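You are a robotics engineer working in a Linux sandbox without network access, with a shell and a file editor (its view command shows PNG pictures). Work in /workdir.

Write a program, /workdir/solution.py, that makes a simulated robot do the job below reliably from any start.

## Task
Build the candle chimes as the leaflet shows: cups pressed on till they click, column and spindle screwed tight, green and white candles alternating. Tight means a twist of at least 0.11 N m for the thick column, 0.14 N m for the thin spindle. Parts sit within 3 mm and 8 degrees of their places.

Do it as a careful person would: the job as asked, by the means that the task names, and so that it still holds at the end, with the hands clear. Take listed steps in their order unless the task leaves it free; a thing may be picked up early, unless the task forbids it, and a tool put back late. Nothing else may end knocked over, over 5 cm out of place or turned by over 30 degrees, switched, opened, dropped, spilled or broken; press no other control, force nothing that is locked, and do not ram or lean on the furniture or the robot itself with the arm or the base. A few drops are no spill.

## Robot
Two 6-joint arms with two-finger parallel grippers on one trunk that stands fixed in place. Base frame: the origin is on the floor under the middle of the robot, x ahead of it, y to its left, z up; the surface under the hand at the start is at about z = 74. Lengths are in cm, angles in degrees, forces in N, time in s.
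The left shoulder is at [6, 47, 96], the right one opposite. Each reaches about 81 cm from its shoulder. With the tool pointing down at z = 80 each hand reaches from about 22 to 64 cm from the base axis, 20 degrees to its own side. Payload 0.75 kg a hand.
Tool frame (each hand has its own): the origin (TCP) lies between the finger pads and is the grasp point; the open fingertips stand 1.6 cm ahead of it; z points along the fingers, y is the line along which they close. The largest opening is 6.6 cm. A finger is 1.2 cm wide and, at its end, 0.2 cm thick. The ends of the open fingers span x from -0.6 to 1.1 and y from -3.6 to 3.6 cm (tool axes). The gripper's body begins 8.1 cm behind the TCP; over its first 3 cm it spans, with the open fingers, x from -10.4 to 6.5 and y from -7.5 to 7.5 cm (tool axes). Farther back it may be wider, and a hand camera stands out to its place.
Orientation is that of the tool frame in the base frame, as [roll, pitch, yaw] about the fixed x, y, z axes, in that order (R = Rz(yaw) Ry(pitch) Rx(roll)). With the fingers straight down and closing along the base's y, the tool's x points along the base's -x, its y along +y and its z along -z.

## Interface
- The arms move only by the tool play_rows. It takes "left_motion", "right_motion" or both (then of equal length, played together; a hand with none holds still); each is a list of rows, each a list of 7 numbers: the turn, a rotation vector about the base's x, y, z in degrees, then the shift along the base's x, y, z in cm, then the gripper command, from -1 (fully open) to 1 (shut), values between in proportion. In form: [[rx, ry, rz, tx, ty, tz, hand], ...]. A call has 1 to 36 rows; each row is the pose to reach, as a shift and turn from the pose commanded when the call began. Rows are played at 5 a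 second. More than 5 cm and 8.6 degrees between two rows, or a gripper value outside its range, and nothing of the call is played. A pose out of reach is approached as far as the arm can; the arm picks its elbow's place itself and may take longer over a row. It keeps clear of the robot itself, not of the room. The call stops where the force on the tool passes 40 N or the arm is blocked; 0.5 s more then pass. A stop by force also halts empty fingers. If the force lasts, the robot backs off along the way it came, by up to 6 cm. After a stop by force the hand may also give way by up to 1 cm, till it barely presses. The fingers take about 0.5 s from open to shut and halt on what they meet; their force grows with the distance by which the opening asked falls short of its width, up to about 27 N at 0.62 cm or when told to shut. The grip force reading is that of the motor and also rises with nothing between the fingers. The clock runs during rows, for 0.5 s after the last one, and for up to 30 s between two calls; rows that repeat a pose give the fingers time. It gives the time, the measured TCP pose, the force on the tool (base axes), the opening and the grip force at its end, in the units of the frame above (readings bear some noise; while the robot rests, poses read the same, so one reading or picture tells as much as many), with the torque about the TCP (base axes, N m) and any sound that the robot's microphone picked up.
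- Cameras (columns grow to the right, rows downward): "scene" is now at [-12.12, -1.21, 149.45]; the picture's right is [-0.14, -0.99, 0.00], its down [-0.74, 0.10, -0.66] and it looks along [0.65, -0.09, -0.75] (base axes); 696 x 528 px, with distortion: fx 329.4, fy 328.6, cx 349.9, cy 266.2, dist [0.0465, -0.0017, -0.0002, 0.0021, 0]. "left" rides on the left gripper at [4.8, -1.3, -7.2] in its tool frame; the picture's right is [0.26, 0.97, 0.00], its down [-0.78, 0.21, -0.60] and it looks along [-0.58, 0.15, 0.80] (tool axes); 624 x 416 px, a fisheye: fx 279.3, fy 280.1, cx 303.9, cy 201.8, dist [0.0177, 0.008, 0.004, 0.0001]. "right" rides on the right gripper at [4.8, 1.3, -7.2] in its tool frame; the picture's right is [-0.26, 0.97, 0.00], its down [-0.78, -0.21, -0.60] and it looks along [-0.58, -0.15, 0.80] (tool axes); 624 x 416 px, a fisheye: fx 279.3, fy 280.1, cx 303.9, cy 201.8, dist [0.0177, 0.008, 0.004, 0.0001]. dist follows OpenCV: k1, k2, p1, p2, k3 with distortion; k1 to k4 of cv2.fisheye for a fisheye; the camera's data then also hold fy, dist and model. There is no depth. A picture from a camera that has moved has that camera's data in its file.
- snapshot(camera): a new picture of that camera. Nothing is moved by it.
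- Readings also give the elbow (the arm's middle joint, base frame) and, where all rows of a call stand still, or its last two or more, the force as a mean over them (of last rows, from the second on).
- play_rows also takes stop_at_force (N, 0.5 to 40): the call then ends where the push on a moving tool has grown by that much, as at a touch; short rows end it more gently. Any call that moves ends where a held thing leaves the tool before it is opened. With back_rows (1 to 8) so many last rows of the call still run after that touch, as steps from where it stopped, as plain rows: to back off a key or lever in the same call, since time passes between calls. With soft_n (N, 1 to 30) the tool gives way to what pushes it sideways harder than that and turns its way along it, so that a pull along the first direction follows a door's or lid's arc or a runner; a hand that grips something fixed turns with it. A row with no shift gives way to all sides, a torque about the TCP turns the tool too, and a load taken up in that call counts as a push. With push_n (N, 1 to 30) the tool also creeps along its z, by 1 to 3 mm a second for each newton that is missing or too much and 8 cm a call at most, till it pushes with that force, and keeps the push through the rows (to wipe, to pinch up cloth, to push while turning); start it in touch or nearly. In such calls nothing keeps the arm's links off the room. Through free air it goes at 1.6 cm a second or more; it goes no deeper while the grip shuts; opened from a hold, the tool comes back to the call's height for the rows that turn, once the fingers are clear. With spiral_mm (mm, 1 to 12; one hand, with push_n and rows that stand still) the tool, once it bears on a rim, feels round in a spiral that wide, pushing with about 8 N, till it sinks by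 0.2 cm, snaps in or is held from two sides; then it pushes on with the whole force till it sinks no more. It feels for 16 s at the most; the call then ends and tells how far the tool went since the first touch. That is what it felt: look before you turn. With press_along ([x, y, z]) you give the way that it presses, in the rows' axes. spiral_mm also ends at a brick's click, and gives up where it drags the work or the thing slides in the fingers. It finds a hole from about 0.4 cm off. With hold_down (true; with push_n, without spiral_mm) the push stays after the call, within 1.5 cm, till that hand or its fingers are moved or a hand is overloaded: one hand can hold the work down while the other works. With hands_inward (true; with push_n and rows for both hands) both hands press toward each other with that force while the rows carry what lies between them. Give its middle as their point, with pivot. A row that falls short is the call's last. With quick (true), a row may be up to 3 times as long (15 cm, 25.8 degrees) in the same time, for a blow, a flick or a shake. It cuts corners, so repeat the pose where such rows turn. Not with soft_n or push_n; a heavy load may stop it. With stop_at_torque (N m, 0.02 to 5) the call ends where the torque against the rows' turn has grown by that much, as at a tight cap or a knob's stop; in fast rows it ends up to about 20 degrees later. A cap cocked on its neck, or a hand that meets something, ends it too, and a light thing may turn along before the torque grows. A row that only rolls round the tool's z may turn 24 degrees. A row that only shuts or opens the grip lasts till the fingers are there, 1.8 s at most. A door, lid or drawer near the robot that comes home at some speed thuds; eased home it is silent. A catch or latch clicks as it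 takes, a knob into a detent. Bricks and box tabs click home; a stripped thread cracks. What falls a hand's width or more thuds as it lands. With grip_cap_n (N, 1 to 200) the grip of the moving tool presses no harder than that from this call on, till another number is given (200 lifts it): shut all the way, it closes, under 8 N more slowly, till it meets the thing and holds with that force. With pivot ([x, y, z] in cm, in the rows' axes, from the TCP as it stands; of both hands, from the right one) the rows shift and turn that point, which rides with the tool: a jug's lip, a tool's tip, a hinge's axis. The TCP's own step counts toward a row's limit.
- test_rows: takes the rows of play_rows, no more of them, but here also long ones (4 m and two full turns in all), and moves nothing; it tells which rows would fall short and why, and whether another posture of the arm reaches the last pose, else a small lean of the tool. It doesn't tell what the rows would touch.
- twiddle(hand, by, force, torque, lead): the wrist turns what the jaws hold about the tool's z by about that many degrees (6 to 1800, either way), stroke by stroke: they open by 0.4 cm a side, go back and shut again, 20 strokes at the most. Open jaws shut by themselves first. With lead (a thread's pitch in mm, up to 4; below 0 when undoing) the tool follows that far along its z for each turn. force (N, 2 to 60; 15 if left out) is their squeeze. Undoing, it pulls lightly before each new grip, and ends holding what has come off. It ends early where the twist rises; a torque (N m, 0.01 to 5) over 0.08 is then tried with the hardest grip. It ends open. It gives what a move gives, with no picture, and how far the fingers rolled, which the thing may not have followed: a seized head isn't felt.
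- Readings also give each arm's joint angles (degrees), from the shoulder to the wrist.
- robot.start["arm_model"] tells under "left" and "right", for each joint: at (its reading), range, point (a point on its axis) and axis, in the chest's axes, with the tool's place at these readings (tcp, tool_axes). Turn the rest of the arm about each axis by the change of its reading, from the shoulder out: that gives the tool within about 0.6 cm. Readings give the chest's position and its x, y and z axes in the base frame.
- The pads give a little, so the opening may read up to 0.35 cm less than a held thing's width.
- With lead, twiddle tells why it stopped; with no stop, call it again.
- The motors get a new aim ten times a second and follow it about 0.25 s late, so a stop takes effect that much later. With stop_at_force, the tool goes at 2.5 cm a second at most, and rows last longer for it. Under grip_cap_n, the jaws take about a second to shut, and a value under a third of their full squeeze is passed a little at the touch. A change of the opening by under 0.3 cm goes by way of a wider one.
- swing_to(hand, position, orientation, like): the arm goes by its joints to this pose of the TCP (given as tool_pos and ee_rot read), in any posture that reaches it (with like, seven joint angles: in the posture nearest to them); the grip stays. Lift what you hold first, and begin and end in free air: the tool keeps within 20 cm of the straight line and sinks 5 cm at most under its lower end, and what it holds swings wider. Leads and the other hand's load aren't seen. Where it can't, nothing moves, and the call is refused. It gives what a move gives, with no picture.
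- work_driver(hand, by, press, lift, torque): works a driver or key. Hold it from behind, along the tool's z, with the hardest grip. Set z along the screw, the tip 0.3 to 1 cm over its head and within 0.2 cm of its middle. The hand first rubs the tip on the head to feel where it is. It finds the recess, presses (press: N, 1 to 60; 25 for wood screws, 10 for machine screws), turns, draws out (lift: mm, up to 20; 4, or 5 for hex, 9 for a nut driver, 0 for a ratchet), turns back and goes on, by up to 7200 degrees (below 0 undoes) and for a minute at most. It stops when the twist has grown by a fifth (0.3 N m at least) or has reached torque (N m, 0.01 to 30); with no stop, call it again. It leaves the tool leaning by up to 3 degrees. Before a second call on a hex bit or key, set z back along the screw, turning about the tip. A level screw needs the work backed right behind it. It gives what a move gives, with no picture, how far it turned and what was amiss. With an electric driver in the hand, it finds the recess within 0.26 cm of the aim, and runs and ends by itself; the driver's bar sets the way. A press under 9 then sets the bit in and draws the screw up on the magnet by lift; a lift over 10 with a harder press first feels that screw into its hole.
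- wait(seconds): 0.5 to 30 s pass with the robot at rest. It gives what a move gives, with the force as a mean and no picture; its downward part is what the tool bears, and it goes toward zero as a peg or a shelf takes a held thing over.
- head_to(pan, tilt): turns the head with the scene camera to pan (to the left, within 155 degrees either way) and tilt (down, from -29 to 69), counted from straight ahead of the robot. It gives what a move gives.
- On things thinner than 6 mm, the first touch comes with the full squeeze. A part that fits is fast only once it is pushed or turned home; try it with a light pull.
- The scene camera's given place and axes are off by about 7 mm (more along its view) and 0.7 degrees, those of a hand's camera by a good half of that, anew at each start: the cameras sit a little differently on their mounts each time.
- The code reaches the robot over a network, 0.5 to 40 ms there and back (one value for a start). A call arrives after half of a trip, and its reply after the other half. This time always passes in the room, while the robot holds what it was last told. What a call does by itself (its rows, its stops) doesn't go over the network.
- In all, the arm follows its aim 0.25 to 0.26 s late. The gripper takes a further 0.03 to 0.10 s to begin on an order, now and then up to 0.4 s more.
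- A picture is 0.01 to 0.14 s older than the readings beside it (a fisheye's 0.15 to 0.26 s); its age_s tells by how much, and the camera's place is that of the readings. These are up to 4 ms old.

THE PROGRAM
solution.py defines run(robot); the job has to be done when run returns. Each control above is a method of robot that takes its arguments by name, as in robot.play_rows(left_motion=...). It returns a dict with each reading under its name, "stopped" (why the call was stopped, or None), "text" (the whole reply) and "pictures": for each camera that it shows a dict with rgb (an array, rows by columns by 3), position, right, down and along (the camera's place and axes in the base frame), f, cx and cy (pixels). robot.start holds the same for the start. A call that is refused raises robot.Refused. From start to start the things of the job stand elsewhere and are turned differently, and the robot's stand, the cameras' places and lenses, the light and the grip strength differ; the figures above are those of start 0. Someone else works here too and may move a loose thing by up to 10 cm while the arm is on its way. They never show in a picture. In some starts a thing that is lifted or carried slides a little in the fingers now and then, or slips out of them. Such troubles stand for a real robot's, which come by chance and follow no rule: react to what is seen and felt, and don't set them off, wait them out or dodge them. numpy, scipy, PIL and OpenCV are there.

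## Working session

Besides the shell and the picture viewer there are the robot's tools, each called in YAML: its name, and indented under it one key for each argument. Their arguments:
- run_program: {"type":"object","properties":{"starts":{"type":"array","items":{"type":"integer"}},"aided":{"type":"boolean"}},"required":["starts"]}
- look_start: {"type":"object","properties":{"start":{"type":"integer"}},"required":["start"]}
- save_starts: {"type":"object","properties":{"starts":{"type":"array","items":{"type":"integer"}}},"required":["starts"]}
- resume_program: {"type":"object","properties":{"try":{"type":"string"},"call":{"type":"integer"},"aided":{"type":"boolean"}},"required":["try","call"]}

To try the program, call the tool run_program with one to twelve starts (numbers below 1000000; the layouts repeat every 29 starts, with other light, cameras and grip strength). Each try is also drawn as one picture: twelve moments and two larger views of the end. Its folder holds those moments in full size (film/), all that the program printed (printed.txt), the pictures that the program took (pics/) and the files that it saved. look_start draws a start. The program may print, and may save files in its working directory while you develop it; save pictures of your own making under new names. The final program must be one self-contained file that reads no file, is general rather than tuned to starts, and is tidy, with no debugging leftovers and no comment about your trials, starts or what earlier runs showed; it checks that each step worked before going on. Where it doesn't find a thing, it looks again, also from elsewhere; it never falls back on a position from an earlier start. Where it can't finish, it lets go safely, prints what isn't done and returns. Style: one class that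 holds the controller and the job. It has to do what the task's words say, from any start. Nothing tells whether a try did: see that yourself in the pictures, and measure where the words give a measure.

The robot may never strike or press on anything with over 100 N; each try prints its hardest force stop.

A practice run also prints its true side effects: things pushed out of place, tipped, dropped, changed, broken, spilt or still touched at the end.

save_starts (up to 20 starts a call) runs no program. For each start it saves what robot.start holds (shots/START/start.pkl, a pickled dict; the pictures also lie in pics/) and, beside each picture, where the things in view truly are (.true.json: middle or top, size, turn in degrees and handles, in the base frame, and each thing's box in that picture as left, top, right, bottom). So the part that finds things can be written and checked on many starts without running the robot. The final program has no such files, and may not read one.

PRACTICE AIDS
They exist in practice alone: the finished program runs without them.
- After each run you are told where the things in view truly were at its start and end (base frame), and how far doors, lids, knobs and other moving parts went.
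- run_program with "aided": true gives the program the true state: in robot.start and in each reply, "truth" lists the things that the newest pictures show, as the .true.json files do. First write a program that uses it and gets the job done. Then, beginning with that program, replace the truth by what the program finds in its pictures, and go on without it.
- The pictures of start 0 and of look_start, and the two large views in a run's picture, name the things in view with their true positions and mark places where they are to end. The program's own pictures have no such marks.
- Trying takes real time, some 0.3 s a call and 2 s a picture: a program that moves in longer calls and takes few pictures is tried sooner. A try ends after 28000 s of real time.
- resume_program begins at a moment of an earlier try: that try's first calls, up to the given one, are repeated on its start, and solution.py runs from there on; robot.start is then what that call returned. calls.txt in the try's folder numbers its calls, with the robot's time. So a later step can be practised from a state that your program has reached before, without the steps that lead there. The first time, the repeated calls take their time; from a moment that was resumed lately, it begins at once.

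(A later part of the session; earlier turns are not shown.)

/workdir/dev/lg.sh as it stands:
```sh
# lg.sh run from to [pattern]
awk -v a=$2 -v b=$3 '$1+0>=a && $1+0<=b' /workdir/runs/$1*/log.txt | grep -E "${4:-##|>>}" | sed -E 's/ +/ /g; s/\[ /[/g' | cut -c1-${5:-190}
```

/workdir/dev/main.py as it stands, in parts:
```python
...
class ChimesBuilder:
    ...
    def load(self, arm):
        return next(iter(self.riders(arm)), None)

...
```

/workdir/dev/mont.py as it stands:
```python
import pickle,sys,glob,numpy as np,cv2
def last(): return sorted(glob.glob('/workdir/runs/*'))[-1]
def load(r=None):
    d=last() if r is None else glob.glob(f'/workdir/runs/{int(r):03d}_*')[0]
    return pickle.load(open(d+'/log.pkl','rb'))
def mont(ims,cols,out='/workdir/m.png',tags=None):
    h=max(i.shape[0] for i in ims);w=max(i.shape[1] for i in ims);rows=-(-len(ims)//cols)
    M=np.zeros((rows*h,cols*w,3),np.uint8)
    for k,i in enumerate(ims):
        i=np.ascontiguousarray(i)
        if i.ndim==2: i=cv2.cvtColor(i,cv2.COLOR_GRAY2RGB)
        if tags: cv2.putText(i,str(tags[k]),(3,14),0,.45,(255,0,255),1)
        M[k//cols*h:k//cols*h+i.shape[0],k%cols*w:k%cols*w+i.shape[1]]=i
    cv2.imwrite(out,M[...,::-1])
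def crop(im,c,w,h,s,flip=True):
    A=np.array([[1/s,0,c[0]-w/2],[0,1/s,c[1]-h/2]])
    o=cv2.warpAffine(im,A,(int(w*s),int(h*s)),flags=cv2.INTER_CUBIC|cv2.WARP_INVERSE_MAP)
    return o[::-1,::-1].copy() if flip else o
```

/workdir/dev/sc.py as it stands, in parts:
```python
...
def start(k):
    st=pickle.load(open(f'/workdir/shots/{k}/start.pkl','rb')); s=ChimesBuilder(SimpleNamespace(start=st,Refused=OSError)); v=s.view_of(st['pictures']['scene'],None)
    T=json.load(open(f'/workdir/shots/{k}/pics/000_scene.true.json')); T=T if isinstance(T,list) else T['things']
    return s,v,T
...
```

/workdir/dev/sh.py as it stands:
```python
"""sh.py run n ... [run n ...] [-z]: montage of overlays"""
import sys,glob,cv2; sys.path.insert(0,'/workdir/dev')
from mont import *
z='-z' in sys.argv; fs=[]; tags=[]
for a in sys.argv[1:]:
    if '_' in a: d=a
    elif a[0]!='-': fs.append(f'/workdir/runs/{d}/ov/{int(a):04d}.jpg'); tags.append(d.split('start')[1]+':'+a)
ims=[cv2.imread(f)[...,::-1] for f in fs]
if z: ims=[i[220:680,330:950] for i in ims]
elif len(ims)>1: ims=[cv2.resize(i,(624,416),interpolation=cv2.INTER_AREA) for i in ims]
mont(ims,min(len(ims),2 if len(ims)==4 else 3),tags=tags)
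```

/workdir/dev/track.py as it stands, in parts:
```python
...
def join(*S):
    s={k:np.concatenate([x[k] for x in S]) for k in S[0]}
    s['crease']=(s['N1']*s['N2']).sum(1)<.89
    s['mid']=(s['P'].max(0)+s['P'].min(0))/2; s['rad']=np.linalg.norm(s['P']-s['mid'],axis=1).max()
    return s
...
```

```bash
cd /workdir; sh dev/lg.sh 037_start32 560 630 '##|>>|misfit|striker' 200 | head -70
```

```text
561 misfit [0.06 0.66] lean 160 [2.1, 2.1, 4.9]
563 misfit [0.09 0. ] lean 160 [-2.2, -1.8, 6.2]
563 ## lowered True [0.06 -0.07 0. ] F [-2.2, -1.8, 6.2] [48.87 46.71 64.97 22.96 62.69 -79.69] t=916
567 ## left [-0. -0.02 0.04] candle 4 est [37.18 -0.14 79.25] yaw -46.3 lean 0.3 | true [37.6, 0.1, 79.2] -91.0 0 t=920
567 ## take right wheel 1 tilt 10 w 1.7 [-26.35 23.39 119.68 10.18 27.49 -28.03] t=920
575 ## taken 1.72 [0.08 -0.03 -0.1 -0.01 -0.07 -0.01] t=937
577 ## picked 1.72 [0.12 -0.08 -0.17 -0.01 0. -0.03] t=939
577 ## lower wheel 1 on spindle 1 t=939
580 misfit [0.16 4.38] lean 170 [-9.5, -17.1, -4.7]
582 misfit [0.13 2.88] lean 170 [1.3, 1.4, 4.3]
585 misfit [0.05 1.27] lean 170 [0.8, 1.6, 3.5]
587 misfit [0.03 0.04] lean 170 [5.0, 7.1, 12.9]
587 ## lowered True [-0.02 0.01 0.04] F [5.0, 7.1, 12.9] [58.18 34.17 66.9 7.84 70.63 -34.86] t=959
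591 ## left [-0.02 -0. 0.16] wheel 1 est [31.92 -0.01 90.46] yaw 135.3 lean 0.2 | true [32.4, 0.2, 90.3] -45.0 0 t=963
591 ## take right striker 1 tilt 30 w 0.46 [22.49 35.49 86.99 -31.13 41.93 68.71] t=963
593 fit BAD sc 0.32 sur 0.1 vis 0.77 d 20 [0.26 -0.14 0.19 0.01 0. -0.01] striker 1 est [58.55 -32.58 79.03] yaw 154.7 lean 0.5 | true [58.9, -32.4, 79.0] -106.0 1
593 fit ok sc 0.57 sur 0.7 vis 0.78 d 21 [0.03 -0.27 0.68 -0. -0.01 -0.04] striker 2 est [56.83 -38.44 79.02] yaw 74.7 lean 1.1 | true [57.2, -38.2, 79.0] -106.0 1
593 fit BAD sc 0.18 sur 2.3 vis 0.77 d 20 [-3.78 4.12 -0.93 0.15 -0.53 0.05] striker 1 est [58.55 -32.58 79.03] yaw 154.7 lean 0.5 | true [58.9, -32.4, 79.0] -106.0 1
593 ## lose striker 1 est [58.55 -32.58 79.03] yaw 154.7 lean 0.5 | true [58.9, -32.4, 79.0] -106.0 1 t=972
593 ## SAY Trying again: striker 1 is not where it was.
597 fit ok sc 0.57 sur 0.4 vis 0.62 d 23 [0.08 -0.08 -0.18 -0.01 0.03 -0.02] striker 2 est [56.82 -38.44 79.02] yaw 74.6 lean 1.1 | true [57.2, -38.2, 79.0] -106.0 1
597 ## sight 1s striker[62. -33.]86 t=978
599 fit ok sc 0.66 sur 0.3 vis 0.80 d 23 [0.11 -0.01 -0.08 0. -0.02 -0.01] striker 2 est [56.82 -38.44 79.02] yaw 74.5 lean 1.1 | true [57.2, -38.2, 79.0] -106.0 1
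601 fit ok sc 0.68 sur 0.2 vis 0.79 d 26 [0.04 -0.07 0.07 0.01 -0.01 -0.04] striker 2 est [56.82 -38.44 79.02] yaw 74.6 lean 1.1 | true [57.2, -38.2, 79.0] -106.0 1
601 fit ok sc 0.61 sur 5.9 vis 0.16 d 30 [-5.46 -6.13 3.48 -0.82 -0.66 -0.18] striker 1 est [61.12 -33.59 73.7 ] yaw -126.5 lean 94.2 | true [58.9, -32.4, 79.0] -106.0 1
601 ## take right striker 2 tilt 37 w 0.46 [-5.16 36.26 89.72 50.5 53.08 -105.53] t=984
604 fit ok sc 0.72 sur 0.6 vis 0.70 d 19 [0.09 -0.13 -0.89 0.02 -0. -0.05] striker 2 est [56.85 -38.44 79.01] yaw 73.7 lean 1.2 | true [57.2, -38.2, 79.0] -106.0 1
604 fit BAD sc 0.01 sur 0.0 vis 0.26 d 23 [0.15 0.22 0.05 -0.03 0.02 0.04] striker 1 est [61.12 -33.59 73.7 ] yaw -126.5 lean 94.2 | true [58.9, -32.4, 79.0] -106.0 1
606 fit ok sc 0.76 sur 0.8 vis 0.77 d 15 [-0.02 0.12 0.19 0. 0.07 -0.02] striker 2 est [56.86 -38.38 79. ] yaw 73.9 lean 1.2 | true [57.2, -38.2, 79.0] -106.0 1
606 fit BAD sc 0.01 sur 0.0 vis 0.24 d 20 [-0.19 -0.23 -0.06 0.04 -0.02 -0.04] striker 1 est [61.12 -33.58 73.7 ] yaw -126.5 lean 94.2 | true [58.9, -32.4, 79.0] -106.0 1
608 ## taken 0.47 [0.06 -0.26 -0.15 -0.01 0.1 0.02] t=1000
610 fit ok sc 0.84 sur 4.1 vis 0.67 d 15 [0.66 0.23 -2.33 0.07 0.05 0.02] striker 2 est [56.99 -38.39 83.86] yaw 71.8 lean 1.8 | true [57.3, -38.3, 83.9] -111.0 1
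610 fit BAD sc 0.00 sur 0.0 vis 0.26 d 23 [-0. -0. 0. -0. 0. -0.] striker 1 est [61.12 -33.58 73.7 ] yaw -126.5 lean 94.2 | true [58.9, -32.5, 79.0] -106.0 2
610 ## picked 0.47 [1.15 -0.79 1.86 -0.08 0.05 0.04] t=1002
610 ## lower striker 2 on wheel 1 t=1002
613 fit ok sc 0.82 sur 1.3 vis 0.66 d 15 [0.2 -0.05 -1.85 0.03 0. -0.01] striker 2 est [37.05 -4.85 96.09] yaw 43.4 lean 0.1 | true [37.4, -4.7, 96.1] -138.0 1
613 misfit [0.27 8.12] lean 144 [-0.2, 1.3, 5.6]
615 fit ok sc 0.78 sur 0.3 vis 0.66 d 15 [-0.25 0.25 -0.31 -0.03 -0.03 -0. ] striker 2 est [36.71 -4.95 94.65] yaw 45.1 lean 0.7 | true [37.1, -4.8, 94.6] -136.0 1
615 misfit [0.19 6.68] lean 144 [-0.2, 1.9, 5.0]
617 fit ok sc 0.78 sur 0.1 vis 0.57 d 15 [-0.17 0.14 -0.22 -0.02 -0.03 0. ] striker 2 est [36.76 -4.8 93.22] yaw 45.2 lean 0.3 | true [37.1, -4.7, 93.2] -135.0 1
617 misfit [0.18 5.57] lean 143 [1.0, 2.1, 4.9]
619 fit ok sc 0.75 sur 1.1 vis 0.60 d 15 [-0.27 -0.97 -0.25 0.13 -0.04 -0.01] striker 2 est [36.57 -4.91 87.72] yaw 43.6 lean 2.4 | true [36.9, -4.8, 87.7] -137.0 3
619 misfit [0.19 0.11] lean 144 [0.5, 1.2, 4.9]
619 ## lowered True [-0.03 -0.19 0.11] F [0.5, 1.2, 4.9] [54.78 16.21 103.79 -9.88 24.38 20.65] t=1023
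623 fit ok sc 0.76 sur 4.3 vis 0.65 d 18 [0.3 -0.23 7.93 -0.01 0.05 -0.03] striker 2 est [36.46 -5. 87.57] yaw 42.3 lean 3.5 | true [36.9, -4.8, 87.5] -137.0 3
623 ## left [0.02 -0.01 -0.02] striker 2 est [36.46 -5. 87.57] yaw 42.3 lean 3.5 | true [36.9, -4.8, 87.5] -137.0 3 t=1028
623 ## SAY Cannot go on: no hand can bring a striker to its seat.
626 ## SAY Not done: striker 1.
```

```bash
cd /workdir; sh dev/lg.sh 037_start48 545 640 '##|>>|misfit|striker' 180 | head -60
```

```text
549 ## taken 1.61 [-0.26 -0.23 0.06 -0.28 0.15 -0.01] t=917
550 ## lose wheel 1 est [60.26 -46.04 78.83] yaw 94.6 lean 0.4 | true [59.2, -46.6, 75.7] 101.0 0 t=919
550 ## SAY Trying again: wheel 1 has left the fingers.
554 ## sight 0s wheel[60. -46.]0 t=925
556 ## take right wheel 1 tilt 30 w 1.7 [12.05 47.4 77.14 -39.45 57.01 99.08] t=927
562 ## taken 1.61 [-0.22 -0.27 0.33 -0.14 0.05 -0.01] t=939
564 ## picked 1.61 [2.24 -0.23 4.16 -0.15 0.04 0. ] t=941
564 ## lower wheel 1 on spindle 1 t=941
567 misfit [0.16 4.06] lean 150 [3.4, 3.9, 5.5]
569 misfit [0.06 2.7 ] lean 150 [3.3, 3.4, 6.0]
571 misfit [0.1 0.94] lean 149 [3.0, 3.0, 4.9]
573 misfit [0.04 0.05] lean 149 [4.3, 3.0, 13.7]
573 ## lowered True [0.03 -0.03 0.05] F [4.3, 3.0, 13.7] [53.43 38.19 64.07 21.13 58.71 -47.81] t=957
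577 ## left [0.02 -0.03 0.04] wheel 1 est [36.52 5.54 90.33] yaw -108.9 lean 0.3 | true [36.3, 5.3, 90.3] -109.0 0 t=962
577 ## take right striker 1 tilt 40 w 2.4 [23.93 36.31 90.11 -0.11 17.91 -1.94] t=962
579 fit ok sc 0.64 sur 0.4 vis 0.72 d 18 [-0.01 0.21 -0.31 -0.08 -0.04 -0.03] striker 1 est [60.2 -22.95 79.02] yaw 114.6 lean 1.2 | true [59.7, -23.5, 79.0] -66.0 1
579 fit ok sc 0.65 sur 1.1 vis 0.78 d 20 [0.31 -0.08 0.3 -0.02 0.01 -0.05] striker 2 est [62.71 -28.53 79.02] yaw 113.9 lean 0.8 | true [62.1, -29.1, 79.0] -66.0 1
581 fit ok sc 0.68 sur 5.3 vis 0.79 d 15 [-0.08 -0.06 -0.19 -0.02 -0.11 -0.08] striker 1 est [60.2 -22.99 79. ] yaw 114.4 lean 1.4 | true [59.7, -23.5, 79.0] -66.0 1
581 fit ok sc 0.68 sur 1.0 vis 0.72 d 16 [0.15 0.01 -0.05 0. -0.02 -0.03] striker 2 est [62.71 -28.54 79.01] yaw 113.9 lean 0.9 | true [62.1, -29.1, 79.0] -66.0 1
583 ## taken 2.34 [-0.02 -0.13 0.27 -0.01 0.02 0.05] t=973
585 fit ok sc 0.68 sur 1.0 vis 0.94 d 14 [0.78 -0.93 -0.34 0.13 0.13 0.09] striker 1 est [60.12 -22.79 84.11] yaw 114.3 lean 0.4 | true [59.6, -23.4, 84.1] -66.0 1
585 fit ok sc 0.64 sur 6.6 vis 0.80 d 20 [-0.23 0.3 0.12 0.04 0.08 0.04] striker 2 est [62.72 -28.53 79.02] yaw 113.9 lean 0.9 | true [62.1, -29.0, 79.0] -66.0 2
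585 ## picked 2.34 [-0.06 -1.29 0.73 -0.2 0.08 0.09] t=976
585 ## lower striker 1 on wheel 1 t=976
587 fit ok sc 0.70 sur 0.2 vis 0.94 d 14 [0.43 -0.17 -0.13 0. 0.01 0.02] striker 1 est [38.82 11.93 96.15] yaw 160.8 lean 1.0 | true [38.6, 11.6, 96.1] -19.0 0
587 misfit [0.12 8.27] lean 142 [16.0, 24.7, 3.6]
589 fit ok sc 0.68 sur 0.4 vis 0.94 d 14 [-0.24 0.13 0.08 -0.03 -0.05 0.01] striker 1 est [38.66 12.05 94.77] yaw 161.3 lean 0.2 | true [38.5, 11.8, 94.7] -19.0 1
589 misfit [0.11 6.85] lean 141 [3.4, 5.2, 6.3]
594 fit ok sc 0.69 sur 0.1 vis 0.84 d 14 [-0.4 0.2 0.09 -0.03 -0.06 0. ] striker 1 est [38.66 12.14 93.21] yaw 161.2 lean 0.2 | true [38.5, 11.9, 93.2] -19.0 1
594 misfit [0.1 5.33] lean 141 [2.0, 6.0, 6.1]
596 fit ok sc 0.63 sur 0.0 vis 0.74 d 14 [-0.18 0.09 0.12 -0.02 -0.03 0.01] striker 1 est [38.63 12.18 88.02] yaw 161.5 lean 0.4 | true [38.5, 11.9, 88.0] -19.0 0
596 misfit [0.11 0.17] lean 141 [2.9, 4.6, 5.6]
596 ## lowered True [-0.11 0.03 0.17] F [2.9, 4.6, 5.6] [58.91 45.15 55.17 9.11 44.9 -18.3 ] t=996
600 fit BAD sc 0.12 sur 2.2 vis 0.23 d 17 [-0.01 -2.23 0.62 -0.03 -0. 0.03] striker 1 est [33.35 11.61 87.88] yaw -153.1 lean 0.1 | true [38.4, 11.9, 87.8] -19.0 0
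600 ## left [0. 0. 0.] striker 1 est [30.44 8.57 87.88] yaw -117.1 lean 0.1 | true [38.4, 11.9, 87.8] -19.0 0 t=1000
600 ## take right striker 2 tilt 31 w 0.46 [28.2 61.79 36.45 -32.83 85.66 94.54] t=1000
603 fit ok sc 0.77 sur 2.0 vis 0.71 d 19 [-0.32 1.13 0.85 0.09 -0.02 0.01] striker 2 est [62.91 -28.53 79.02] yaw 114.7 lean 1.6 | true [62.1, -29.0, 79.0] -66.0 2
606 fit ok sc 0.77 sur 0.6 vis 0.77 d 16 [-0.21 -0.07 -0.61 -0.02 -0.01 0.01] striker 2 est [62.89 -28.53 79.02] yaw 114.2 lean 1.4 | true [62.1, -29.0, 79.0] -66.0 2
608 ## taken 0.45 [0.2 -0.09 0.02 -0.04 0. 0.06] t=1018
610 fit ok sc 0.73 sur 3.8 vis 0.71 d 15 [-0.35 -0.31 2.78 -0.01 -0.02 0.04] striker 2 est [62.44 -28.65 82.45] yaw 117.0 lean 2.4 | true [61.5, -29.2, 82.4] -61.0 3
610 ## picked 0.45 [-1.21 -0.65 -2.26 -0.07 -0.02 0.04] t=1020
610 ## lower striker 2 on wheel 1 t=1020
612 fit ok sc 0.74 sur 0.9 vis 0.71 d 15 [-0.26 0.04 1.62 0. -0. -0.03] striker 2 est [42.76 2.51 95.96] yaw -114.3 lean 0.3 | true [42.5, 2.1, 96.0] 66.0 1
612 fit BAD sc 0.06 sur 0.2 vis 0.08 d 25 [-0.21 -1.32 5.86 -0.02 0. 0.04] striker 1 est [30.05 7.5 87.91] yaw -108.4 lean 0.5 | true [38.4, 11.9, 87.8] -19.0 0
612 misfit [1.01 8.07] lean 149 [15.8, 19.6, 4.9]
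614 fit ok sc 0.77 sur 0.1 vis 0.70 d 15 [-0.05 0.02 0.28 -0.01 -0.01 0.01] striker 2 est [43.05 3.38 94.85] yaw -106.9 lean 0.5 | true [42.8, 3.0, 94.9] 73.0 2
614 fit BAD sc 0.12 sur 2.7 vis 0.53 d 25 [-1.81 5.38 13.08 0.04 0.04 -0.04] striker 1 est [30.08 7.58 87.94] yaw -108.2 lean 0.4 | true [38.4, 11.9, 87.8] -19.0 0
614 misfit [0.23 6.94] lean 149 [-1.9, -1.3, 1.4]
619 fit ok sc 0.78 sur 0.1 vis 0.61 d 15 [-0.51 0.19 0.19 -0.03 -0.06 0. ] striker 2 est [43.12 3.61 93.44] yaw -107.2 lean 0.7 | true [42.8, 3.2, 93.5] 73.0 1
619 fit BAD sc 0.14 sur 0.4 vis 0.33 d 24 [0.24 0.77 -11.16 0.01 -0.01 -0.05] striker 1 est [30.08 7.55 87.93] yaw -108.4 lean 0.4 | true [38.4, 11.9, 87.8] -19.0 0
619 misfit [0.11 5.54] lean 149 [7.0, 8.0, 5.4]
621 fit ok sc 0.77 sur 0.1 vis 0.59 d 15 [0.41 -0.19 0.16 0.02 0.05 -0. ] striker 2 est [43.13 3.54 87.89] yaw -107.3 lean 0.3 | true [42.9, 3.1, 87.8] 73.0 1
621 misfit [0.11 -0.01] lean 149 [3.7, 4.1, 5.1]
621 ## lowered True [-0.01 0.11 -0.01] F [3.7, 4.1, 5.1] [49.89 39.92 61.22 12.91 54.65 -28.58] t=1042
625 fit BAD sc 0.12 sur 0.3 vis 0.35 d 21 [-0.6 -0.14 -0.26 0.01 0. 0.04] striker 2 est [42.64 8.68 87.9 ] yaw -62.3 lean 0.3 | true [38.4, 11.9, 87.8] -19.0 0
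625 fit BAD sc 0.22 sur 0.9 vis 0.36 d 21 [-1.69 -2.16 3.92 0.35 0.2 0.05] striker 2 est [42.64 8.68 87.91] yaw -62.3 lean 0.3 | true [38.4, 11.9, 87.8] -19.0 0
625 ## SAY Trying again: striker 2 is not where it was.
631 fit BAD sc 0.12 sur 3.8 vis 0.92 d 16 [3.64 1.78 26.37 0.02 -0.02 0.28] striker 2 est [42.73 8.92 87.84] yaw -62.1 lean 0.4 | true [38.4, 11.9, 87.8] -19.0 0
633 fit BAD sc 0.27 sur 4.0 vis 0.80 d 16 [-2.29 -0.54 -7.34 0.19 -0.2 -0.19] striker 2 est [42.78 8.94 87.82] yaw -62.2 lean 0.4 | true [38.4, 11.9, 87.8] -19.0 0
633 fit BAD sc 0.15 sur 1.1 vis 0.27 d 27 [1.46 2.56 3.16 0.03 -0.03 -0.18] striker 1 est [30.67 2.59 87.89] yaw -63.4 lean 0.4 | true [38.4, 11.9, 87.8] -19.0 0
```

```bash
cd /workdir; sh dev/lg.sh 037_start49 560 610 '##|>>|misfit|striker|wheel' 180 | head -50
```

```text
561 ## taken 0.43 [0.01 -0.05 -0.02 -0.1 0.03 -0.11] t=967
563 fit ok sc 0.77 sur 0.4 vis 0.68 d 14 [-0.02 -0.4 -0.01 0.02 -0. -0.06] striker 2 est [53.93 -7.66 83.63] yaw 116.3 lean 0.5 | true [53.7, -7.7, 83.7] -64.0 1
563 fit ok sc 0.64 sur 5.0 vis 0.76 d 21 [-0.09 0.14 -0.02 0.08 0.06 -0.04] striker 1 est [56.49 -13.26 79.02] yaw 116.2 lean 1.0 | true [56.4, -13.2, 79.0] -65.0 2
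563 ## picked 0.43 [-0.21 -0.24 0.22 -0.06 0.05 -0.06] t=970
563 ## lower striker 2 on wheel 1 t=970
565 fit ok sc 0.64 sur 8.4 vis 0.10 d 17 [0.16 -0.23 0.9 0.07 0.22 -0.19] wheel 1 est [33.45 2.86 90.33] yaw 162.5 lean 0.3 | true [33.2, 2.7, 90.3] 162.0 0
565 fit ok sc 0.76 sur 0.1 vis 0.71 d 14 [-0.36 0.1 -0.28 -0.01 -0. 0. ] striker 2 est [39.93 0.63 95.7 ] yaw 71.1 lean 0.4 | true [39.8, 0.7, 95.6] -109.0 1
565 misfit [0.18 7.87] lean 134 [3.4, -2.0, 3.9]
567 fit ok sc 0.71 sur 6.8 vis 0.31 d 16 [-0.3 0.11 -0.49 0.01 -0.06 0.1 ] wheel 1 est [33.47 2.85 90.36] yaw 162.1 lean 0.2 | true [33.2, 2.7, 90.3] 162.0 0
567 fit ok sc 0.78 sur 0.1 vis 0.71 d 14 [0.09 -0.03 0.07 0. 0.03 0.01] striker 2 est [39.98 0.87 94.5 ] yaw 72.3 lean 0.5 | true [39.8, 0.8, 94.5] -107.0 2
567 misfit [0.17 6.65] lean 134 [15.8, -11.0, 0.5]
569 fit ok sc 0.50 sur 11.3 vis 0.39 d 15 [0.4 1.02 -0.09 -0.08 -0.05 0.05] wheel 1 est [33.46 2.81 90.36] yaw 162.0 lean 0.7 | true [33.3, 2.6, 90.3] 160.0 4
569 fit ok sc 0.75 sur 0.6 vis 0.65 d 14 [0.79 0.24 -0.14 -0.03 0.13 0.01] striker 2 est [40.08 0.78 93.63] yaw 72.3 lean 0.4 | true [39.9, 0.7, 93.6] -107.0 1
569 misfit [0.15 5.84] lean 133 [3.4, -2.7, 9.2]
571 fit BAD sc 0.18 sur 11.9 vis 0.84 d 12 [0.02 0.41 2.65 -0.03 -0.12 0.02] wheel 1 est [33.46 2.81 90.36] yaw 162.0 lean 0.7 | true [33.2, 2.6, 90.4] -177.0 4
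571 fit ok sc 0.63 sur 6.4 vis 0.62 d 13 [2.37 -10.68 0.42 1.48 0.62 0.6 ] striker 2 est [40.77 0.93 88.81] yaw 72.8 lean 10.7 | true [40.6, 2.4, 89.8] -108.0 48
571 fit ok sc 0.68 sur 1.2 vis 0.89 d 12 [0.47 3.53 2.93 0.03 0.06 0.03] wheel 1 est [33.54 2.77 90.38] yaw -177.5 lean 4.3 | true [33.2, 2.6, 90.4] -177.0 4
571 misfit [2.6 1.62] lean 127 [3.4, 0.4, 7.0]
573 fit ok sc 0.79 sur 5.9 vis 0.47 d 11 [15.34 -2.06 0.67 0.08 1.56 0.94] striker 2 est [40.82 1.42 95.1 ] yaw 72.9 lean 22.0 | true [40.8, 2.5, 95.4] -108.0 48
573 fit BAD sc 0.70 sur 30.8 vis 0.36 d 15 [-0.55 -3.67 -1.58 -0.02 -0.01 0.03] wheel 1 est [33.54 2.77 90.38] yaw -177.5 lean 4.3 | true [33.1, 2.6, 90.3] -179.0 0
573 fit ok sc 0.73 sur 1.4 vis 0.35 d 15 [-0.58 -4.04 -1.5 0. 0.01 0.05] wheel 1 est [33.42 2.8 90.43] yaw -179.0 lean 0.2 | true [33.1, 2.6, 90.3] -179.0 0
573 misfit [1.57 7.51] lean 112 [3.4, -2.2, -6.8]
573 ## SAY Trying again: striker 2 has not gone onto its seat.
573 ## lower striker 2 on wheel 1 t=992
573 ## lowered False [-1.56 0.16 7.51] F [3.4, -2.2, -6.8] [38.7 32.33 70.04 49.97 67.12 -84.37] t=992
577 ## lose striker 2 est [43.34 16.04 74.88] yaw 143.0 lean 78.5 | true [42.1, 16.3, 74.8] -38.0 82 t=1008
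580 ## sight 0s striker[43. 16.]86 t=1014
582 fit ok sc 0.56 sur 0.4 vis 1.00 d 23 [-3.01 0.82 1.18 0.06 -0.14 -0.19] striker 2 est [42.66 16.17 74.46] yaw 51.1 lean 84.7 | true [42.1, 16.3, 74.8] -38.0 82
582 ## take right striker 1 tilt 37 w 2.4 [34.42 38.36 84.9 -3.41 20.56 3.65] t=1016
585 fit ok sc 0.65 sur 0.9 vis 0.78 d 19 [-0.18 0.67 -0.65 -0.02 0.07 -0. ] striker 1 est [56.53 -13.19 79.02] yaw 115.6 lean 1.4 | true [56.4, -13.2, 79.0] -65.0 2
587 fit ok sc 0.67 sur 0.4 vis 0.80 d 15 [-0.01 0.09 -0.04 -0.05 0. 0.01] striker 1 est [56.51 -13.2 79.02] yaw 115.6 lean 1.5 | true [56.4, -13.2, 79.0] -65.0 2
589 ## taken 2.34 [-0.28 -0.64 -0.03 0.13 0.1 0.02] t=1037
591 fit ok sc 0.65 sur 5.4 vis 0.94 d 14 [-0.03 -0.44 -0.39 0.2 0. 0.22] striker 1 est [56.65 -13.17 84.01] yaw 115.2 lean 1.4 | true [56.5, -13.2, 84.0] -65.0 2
591 ## picked 2.34 [0.16 -1.03 0.11 -0.14 0. -0.06] t=1039
591 ## lower striker 1 on wheel 1 t=1039
593 fit ok sc 0.70 sur 0.0 vis 0.94 d 14 [-0.07 -0.12 -0.15 0.01 -0.01 0. ] striker 1 est [40.13 2.93 96.27] yaw 91.2 lean 0.8 | true [39.9, 2.9, 96.3] -89.0 2
593 fit ok sc 0.81 sur 0.4 vis 0.05 d 15 [-0.01 0.11 -0.16 -0.07 -0.01 -0.03] wheel 1 est [33.4 2.77 90.41] yaw -179.1 lean 0.3 | true [33.1, 2.6, 90.3] -179.0 0
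593 misfit [0.16 8.39] lean 144 [10.1, 21.3, 5.2]
595 fit ok sc 0.81 sur 3.1 vis 0.11 d 13 [0.08 0.17 -0.21 -0.07 0.01 -0.06] wheel 1 est [33.37 2.77 90.39] yaw -179.3 lean 0.3 | true [33.1, 2.6, 90.3] -179.0 0
595 fit ok sc 0.69 sur 0.1 vis 0.94 d 14 [0.04 0.22 -0.03 -0.03 0. 0. ] striker 1 est [40.13 2.99 94.63] yaw 91.1 lean 1.0 | true [39.9, 2.9, 94.6] -89.0 2
595 misfit [0.22 6.76] lean 144 [-2.1, -4.1, 1.7]
598 fit ok sc 0.83 sur 2.8 vis 0.14 d 12 [-0.06 -0.11 1.59 -0.01 -0.02 0.03] wheel 1 est [33.37 2.76 90.4 ] yaw -177.8 lean 0.2 | true [33.1, 2.6, 90.3] -178.0 0
598 fit ok sc 0.70 sur 0.2 vis 0.85 d 14 [0.1 0.57 0.03 -0.07 0.01 -0. ] striker 1 est [40.24 3.02 93.24] yaw 90.8 lean 0.8 | true [40.0, 2.9, 93.2] -89.0 1
598 misfit [0.02 5.35] lean 143 [2.2, 3.4, 4.9]
600 fit ok sc 0.70 sur 3.2 vis 0.34 d 7 [-0.01 -0.17 1.56 -0.05 -0.02 -0.02] wheel 1 est [33.34 2.75 90.39] yaw -176.4 lean 0.1 | true [33.1, 2.6, 90.3] -176.0 0
600 fit ok sc 0.61 sur 0.1 vis 0.74 d 14 [0.06 0.6 0.07 -0.08 0.01 0. ] striker 1 est [40.17 3.11 87.95] yaw 92.0 lean 1.2 | true [40.0, 3.0, 87.9] -88.0 1
600 misfit [0.07 0.05] lean 143 [1.0, 4.0, 5.6]
600 ## lowered True [0.06 0.04 0.05] F [1.0, 4.0, 5.6] [65.93 40.55 61.91 -35.76 61.85 69.89] t=1055
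604 fit ok sc 0.89 sur 5.5 vis 0.08 d 10 [-0.08 1.19 -0.17 -0.06 -0.07 -0.04] wheel 1 est [33.33 2.71 90.38] yaw 93.4 lean 1.0 | true [33.2, 2.6, 90.4] -177.0 4
604 ## left [0. -0. 0.] striker 1 est [32.63 -4.08 87.9 ] yaw -7.2 lean 1.0 | true [39.9, 2.9, 87.5] -88.0 4 t=1060
```

```bash
cd /workdir; grep -H -B3 "has left the fingers" runs/0[23]*/log.txt | grep -E "##|>>" | sed -E 's/ +/ /g; s/\[ /[/g; s/runs.//; s/.log.txt//' | cut -c1-200 | tail -30; sh dev/lg.sh 037_start33 118 175 '##|>>|misfit|cup 3' 170 | head -60
```

```text
037_start48-397 ## taken 3.25 [-0.34 0.44 0.17 0.11 0.14 0.06] t=679
037_start48-398 >> ['stopped in row 6 (right hand): the held thing left the tool; the commanded pose is now the measured one']
037_start48-398 ## lose bell 2 est [37.03 -31.57 77.9 ] yaw 0.3 lean 0.3 | true [36.2, -31.8, 75.3] 135.0 0 t=681
037_start48:398 ## SAY Trying again: bell 2 has left the fingers.
037_start48-549 ## taken 1.61 [-0.26 -0.23 0.06 -0.28 0.15 -0.01] t=917
037_start48-550 ## lose wheel 1 est [60.26 -46.04 78.83] yaw 94.6 lean 0.4 | true [59.2, -46.6, 75.7] 101.0 0 t=919
037_start48:550 ## SAY Trying again: wheel 1 has left the fingers.
118 ## taken 2.04 [0.04 -0.04 -0.3 -0.08 0.08 -0.03] t=255
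120 fit ok sc 0.72 sur 1.6 vis 0.82 d 11 [-0.34 0.3 -0.13 -0.03 -0.11 0.03] cup 3 est [58.68 -5.57 77.74] yaw 0.1 lean 0.6 | true [58.6, -5.8, 77.7] 57.0 0
120 ## picked 2.04 [0.31 0.33 -0.3 -0.05 -0.01 -0.08] t=257
120 ## lower cup 3 on foot 1 t=257
122 fit ok sc 0.70 sur 0.0 vis 0.82 d 11 [0.04 -0.06 -0.01 -0.01 -0. 0.01] cup 3 est [38.05 2.58 78.58] yaw 33.0 lean 0.1 | true [38.0, 2.4, 78.6] 90.0 0
122 misfit [0.21 2.39] lean 150 [3.2, 4.2, 1.9]
124 fit ok sc 0.65 sur 0.2 vis 0.82 d 11 [0.18 -0.14 0.01 -0.02 -0.01 0.02] cup 3 est [37.98 2.74 77.78] yaw 33.4 lean 0.3 | true [38.0, 2.6, 77.8] 91.0 0
124 misfit [0.08 1.59] lean 150 [-4.8, -11.6, 4.5]
127 fit ok sc 0.52 sur 1.2 vis 0.86 d 10 [-7.77 7.75 0.5 -0.33 -0.33 0.04] cup 3 est [38.03 2.97 76.33] yaw 33.9 lean 9.8 | true [38.0, 2.9, 76.3] 90.0 9
127 misfit [0.08 0.15] lean 139 [-2.5, -4.8, 11.1]
129 fit ok sc 0.64 sur 1.9 vis 0.88 d 10 [-10.37 8.8 -0.4 -0.37 -0.45 0.12] cup 3 est [38.07 3.04 76.26] yaw 32.6 lean 12.2 | true [38.0, 2.9, 76.3] 87.0 10
129 misfit [0.04 0.09] lean 125 [-1.5, -0.9, 14.1]
132 fit ok sc 0.53 sur 1.5 vis 0.90 d 9 [-6.38 4.14 -1.6 -0.38 -0.45 0.16] cup 3 est [38.05 3.01 76.35] yaw 31.8 lean 5.9 | true [38.1, 2.9, 76.3] 85.0 10
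132 misfit [0.1 0.16] lean 118 [-3.7, -4.6, 18.0]
134 fit ok sc 0.54 sur 0.3 vis 0.90 d 9 [0.18 -0.8 -0.63 0.03 0.01 0.01] cup 3 est [37.97 2.95 77.96] yaw 31.3 lean 5.8 | true [38.0, 2.9, 77.9] 85.0 11
134 misfit [0.08 1.76] lean 118 [5.3, 9.9, -10.0]
134 ## SAY Trying again: cup 3 has not gone onto its seat.
134 ## lower cup 3 on foot 1 t=276
139 fit ok sc 0.56 sur 1.0 vis 0.91 d 9 [-6.28 -2.33 3.38 0.05 -0.16 -0.07] cup 3 est [37.64 2.87 78.93] yaw 111.6 lean 6.8 | true [37.6, 2.8, 78.9] 161.0 5
139 misfit [0.24 2.74] lean 112 [-12.7, -12.0, 5.4]
139 ## SAY Trying again: cup 3 has turned in the fingers.
139 ## lower cup 3 on foot 1 t=290
139 ## lowered False [-0.14 0.19 2.74] F [-12.7, -12.0, 5.4] [40.2 62.16 57.34 64.15 74.9 -117.49] t=290
139 ## lower cup 3 on [43.7 -10. ] t=290
139 ## lowered False [-5.99 12.72 3.54] F [-12.7, -12.0, 5.4] [40.2 62.16 57.34 64.15 74.9 -117.49] t=290
139 ## lower cup 3 on [37.7 -14. ] t=290
139 ## lowered False [0.01 16.72 3.54] F [-12.7, -12.0, 5.4] [40.2 62.16 57.34 64.15 74.9 -117.49] t=290
139 ## lower cup 3 on [41.7 -14. ] t=290
139 ## lowered False [-3.99 16.72 3.54] F [-12.7, -12.0, 5.4] [40.2 62.16 57.34 64.15 74.9 -117.49] t=290
139 ## lower cup 3 on [45.7 -14. ] t=290
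139 ## lowered False [-7.99 16.72 3.54] F [-12.7, -12.0, 5.4] [40.2 62.16 57.34 64.15 74.9 -117.49] t=290
139 ## lower cup 3 on [33.7 -14. ] t=290
139 ## lowered False [4.01 16.72 3.54] F [-12.7, -12.0, 5.4] [40.2 62.16 57.34 64.15 74.9 -117.49] t=290
139 ## lower cup 3 on [29.7 -16. ] t=290
139 ## lowered False [8.01 18.72 3.54] F [-12.7, -12.0, 5.4] [40.2 62.16 57.34 64.15 74.9 -117.49] t=290
144 ## lose cup 3 est [42.97 -10.77 75.68] yaw 10.9 lean 67.9 | true [43.7, -10.5, 75.3] 145.0 102 t=302
147 ## sight 0s cup[44. -10.]104 t=307
149 fit ok sc 0.70 sur 0.2 vis 1.00 d 22 [0.53 -1.04 1.01 0.05 0.15 -0.14] cup 3 est [43.81 -10.31 75.31] yaw 133.0 lean 102.9 | true [43.7, -10.5, 75.3] 145.0 102
149 ## take left cup 2 tilt 0 w 2.0 [30.3 22.41 121.34 1.06 34.76 4.05] t=309
156 ## taken 1.96 [0.02 0.43 -0.08 0.05 -0.01 0.03] t=329
158 ## picked 1.92 [-0.19 -0.4 -0.08 -0. 0.01 0.01] t=331
158 ## lower cup 2 on foot 1 t=331
160 fit ok sc 0.75 sur 0.1 vis 0.43 d 22 [0.7 0.4 -0.47 0.02 -0.04 -0.03] cup 3 est [43.82 -10.32 75.31] yaw 132.5 lean 102.7 | true [43.7, -10.5, 75.3] 145.0 102
160 misfit [0.21 2.7 ] lean 180 [-5.7, 8.0, 2.9]
162 fit ok sc 0.75 sur 0.7 vis 0.42 d 22 [-0.58 -0.54 -0.1 0.01 -0.05 0.01] cup 3 est [43.81 -10.32 75.32] yaw 132.4 lean 102.7 | true [43.7, -10.5, 75.3] 145.0 102
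162 misfit [0.02 1.53] lean 179 [2.0, -2.8, 3.3]
167 >> ['heard: snap']
167 ## lowered True [0.02 -0.02 0.04] F [-7.9, 11.2, 14.9] [54.4 50.79 63.46 0.58 63.42 1.84] t=345
172 fit ok sc 0.58 sur 0.3 vis 1.00 d 22 [2.16 2.06 -0.62 0.03 -0.04 -0.03] cup 3 est [43.82 -10.32 75.32] yaw 131.8 lean 102.8 | true [43.7, -10.5, 75.3] 145.0 102
172 ## left [0.01 0. 0.01] cup 2 est [37.96 2.81 76.21] yaw 63.5 lean 0.1 | true [37.9, 2.7, 76.2] -123.0 0 t=350
172 ## SAY Cannot go on: no hand can bring a cup to its seat.
175 ## SAY Not done: cup 3, column 1, bar 1, spindle 1, bell 1, bell 2, candle 1, candle 2, candle 3, candle 4, wheel 1, striker 1, striker 2.
```

```bash
cd /workdir; for s in 48 49 32; do echo == $s; sh dev/lg.sh 037_start$s 150 700 'roll 0.45|tighten|released' 120; python3 - <<E
import pickle
c=pickle.load(open('/workdir/runs/037_start$s/calls.pkl','rb')); last=None
for n,k,kw,r in c:
    T={t['name']:t['yaw'] for t in r.get('truth') or []}
    v=[T.get(x) for x in('chimes foot','bell bar')]
    if None not in v and v!=last and n>330: print(n,v,(v[1]-v[0]+45)%90-45,end='; '); last=v
print()
E
done
```

```text
== 48
218 ## tighten 0.25 t=407
221 ## released [-90.0, 41.0, 33.0, None] t=410
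341 ## tighten 0.33 t=591
344 ## released [-102.0, 29.0, 28.0, None] t=593
353 ## roll 0.45 False q6 12 tw -0.03 5.42 [-114.0, 17.0, 6.0, None] t=607
356 ## roll 0.45 False q6 -6 tw -0.07 5.42 [-114.0, 17.0, -8.0, None] t=612
359 ## roll 0.45 False q6 -16 tw -0.04 5.42 [-115.0, 17.0, -14.0, None] t=616
362 ## roll 0.45 False q6 -20 tw -0.05 5.42 [-117.0, 14.0, -19.0, None] t=620
331 [-102.0, 29.0] 41.0; 336 [-102.0, 28.0] 40.0; 353 [-114.0, 6.0] 30.0; 356 [-114.0, -8.0] 16.0; 359 [-115.0, -14.0] 11.0; 362 [-117.0, -19.0] 8.0; 
== 49
223 ## tighten 0.21 t=412
226 ## released [-79.0, 23.0, -143.0, None] t=417
342 ## tighten 0.39 t=584
345 ## released [-82.0, 18.0, 136.0, None] t=588
353 ## roll 0.45 False q6 -55 tw -0.08 5.36 [-94.0, 6.0, 109.0, None] t=602
356 ## roll 0.45 False q6 -75 tw -0.09 5.36 [-94.0, 6.0, 105.0, None] t=607
359 ## roll 0.45 False q6 -79 tw -0.08 5.36 [-102.0, -2.0, 92.0, None] t=611
362 ## roll 0.45 False q6 -90 tw -0.10 5.4 [-102.0, -2.0, 91.0, None] t=615
378 ## roll 0.45 False q6 86 tw -0.10 5.36 [-105.0, -5.0, 86.0, None] t=656
381 ## roll 0.45 False q6 84 tw -0.06 5.36 [-109.0, -9.0, 80.0, None] t=660
384 ## roll 0.45 False q6 78 tw -0.06 5.4 [-109.0, -9.0, 79.0, None] t=665
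387 ## roll 0.45 False q6 76 tw -0.14 5.36 [-111.0, -11.0, 75.0, None] t=669
331 [-82.0, 137.0] 39.0; 333 [-82.0, 136.0] 38.0; 353 [-94.0, 109.0] 23.0; 356 [-94.0, 105.0] 19.0; 359 [-102.0, 92.0] 14.0; 362 [-102.0, 91.0] 13.0; 378 [-105.0, 86.0] 11.0; 381 [-109.0, 80.0] 9.0; 384 [-109.0, 79.0] 8.0; 387 [-111.0, 75.0] 6.0; 570 [-111.0, 87.0] 18.0; 
== 32
230 ## tighten 0.23 t=405
233 ## released [97.0, -147.0, 0.0, None] t=407
364 ## tighten 0.23 t=590
367 ## released [85.0, -159.0, -55.0, None] t=593
374 ## roll 0.45 False q6 4 tw -0.04 5.42 [74.0, -170.0, -85.0, None] t=604
377 ## roll 0.45 True q6 23 tw 0.56 5.5 [74.0, -171.0, -85.0, None] t=608
379 ## roll 0.45 True q6 44 tw 0.65 5.54 [58.0, 174.0, -106.0, None] t=611
381 ## roll 0.45 True q6 60 tw 0.70 5.54 [47.0, 163.0, -122.0, None] t=614
393 ## roll 0.45 False q6 -118 tw -0.01 5.46 [47.0, 163.0, -124.0, None] t=633
396 ## roll 0.45 False q6 -117 tw -0.01 5.42 [44.0, 160.0, -130.0, None] t=637
399 ## roll 0.45 True q6 -112 tw 0.52 5.5 [44.0, 160.0, -130.0, None] t=641
401 ## roll 0.45 True q6 -106 tw 0.80 5.54 [44.0, 160.0, -135.0, None] t=644
331 [86.0, -54.0] 40.0; 343 [85.0, -55.0] 40.0; 374 [74.0, -85.0] 21.0; 379 [58.0, -106.0] 16.0; 381 [47.0, -122.0] 11.0; 393 [47.0, -124.0] 9.0; 396 [44.0, -130.0] 6.0; 401 [44.0, -135.0] 1.0; 403 [44.0, -136.0] 0.0; 
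```

```bash
cd /workdir; cat > dev/bar.py <<'E'
import pickle,glob,sys,re
for d in sorted(sum([glob.glob('/workdir/runs/%s*'%a) for a in sys.argv[1:]],[])):
    try: c=pickle.load(open(d+'/calls.pkl','rb')); L=open(d+'/log.txt').read()
    except Exception: continue
    m=re.search(r'(\d+) ## left .* bar 1',L); e=re.search(r'(\d+) ## (roll 0.45|take \w+ bell)',L[m.start():]) if m else None
    if not m: continue
    a=int(re.findall(r'(\d+) ## left .* bar 1',L)[-1]); b=int(e[1])-1 if e else 1e9; last=None; out=[]
    for n,k,kw,r in c:
        T={t['name']:t['yaw'] for t in r.get('truth') or []}
        v=[T.get(x) for x in('chimes foot','bell bar')]
        if None not in v and a<=n<=b:
            x=(v[1]-v[0]+20)%90-20
            if last is None or abs(x-last)>1: out.append('%d:%d'%(n,x)); last=x
    print(d[14:],' '.join(out),'end',b)
E
python3 dev/bar.py 02 03
```

```text
031_start2 327:0 348:5 362:2 412:-15 422:63 end 425
032_start29 240:40 315:30 327:49 339:21 342:12 345:7 348:5 361:3 end 374
032_start32 62:-8 216:-6 235:-1 238:-5 239:-7 242:-5 end 1000000000.0
032_start38 239:39 336:34 346:38 356:10 359:5 365:3 end 369
032_start45 233:41 327:39 328:20 336:28 345:19 355:7 361:4 end 367
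032_start48 235:43 end 1000000000.0
032_start54 250:39 end 1000000000.0
036_start45 236:42 end 1000000000.0
037_start30 301:40 378:43 388:40 end 398
037_start32 258:40 end 373
037_start34 244:40 end 340
037_start35 256:40 333:45 345:40 end 359
037_start48 254:40 end 352
037_start49 259:40 333:38 end 352
037_start54 274:40 345:36 357:33 end 370
```

```bash
cd /workdir; python3 dev/sh.py 037_start48 589 600 614 037_start49 567 569 604; grep -hE "## take .* (striker|cup)" runs/037*/log.txt | awk '{print $5,$8,$10}' | sort | uniq -c
```

```text
      5 cup -15 2.0
      1 cup -35 2.0
     15 cup 0 2.0
     10 cup 10 2.0
      2 cup 20 2.0
      6 cup 30 2.0
      1 cup 49 2.0
      1 striker 20 0.46
      1 striker 25 2.4
      2 striker 30 0.46
      1 striker 31 0.46
      2 striker 37 0.46
      1 striker 37 2.4
      2 striker 40 2.4
      2 striker 47 0.46
```

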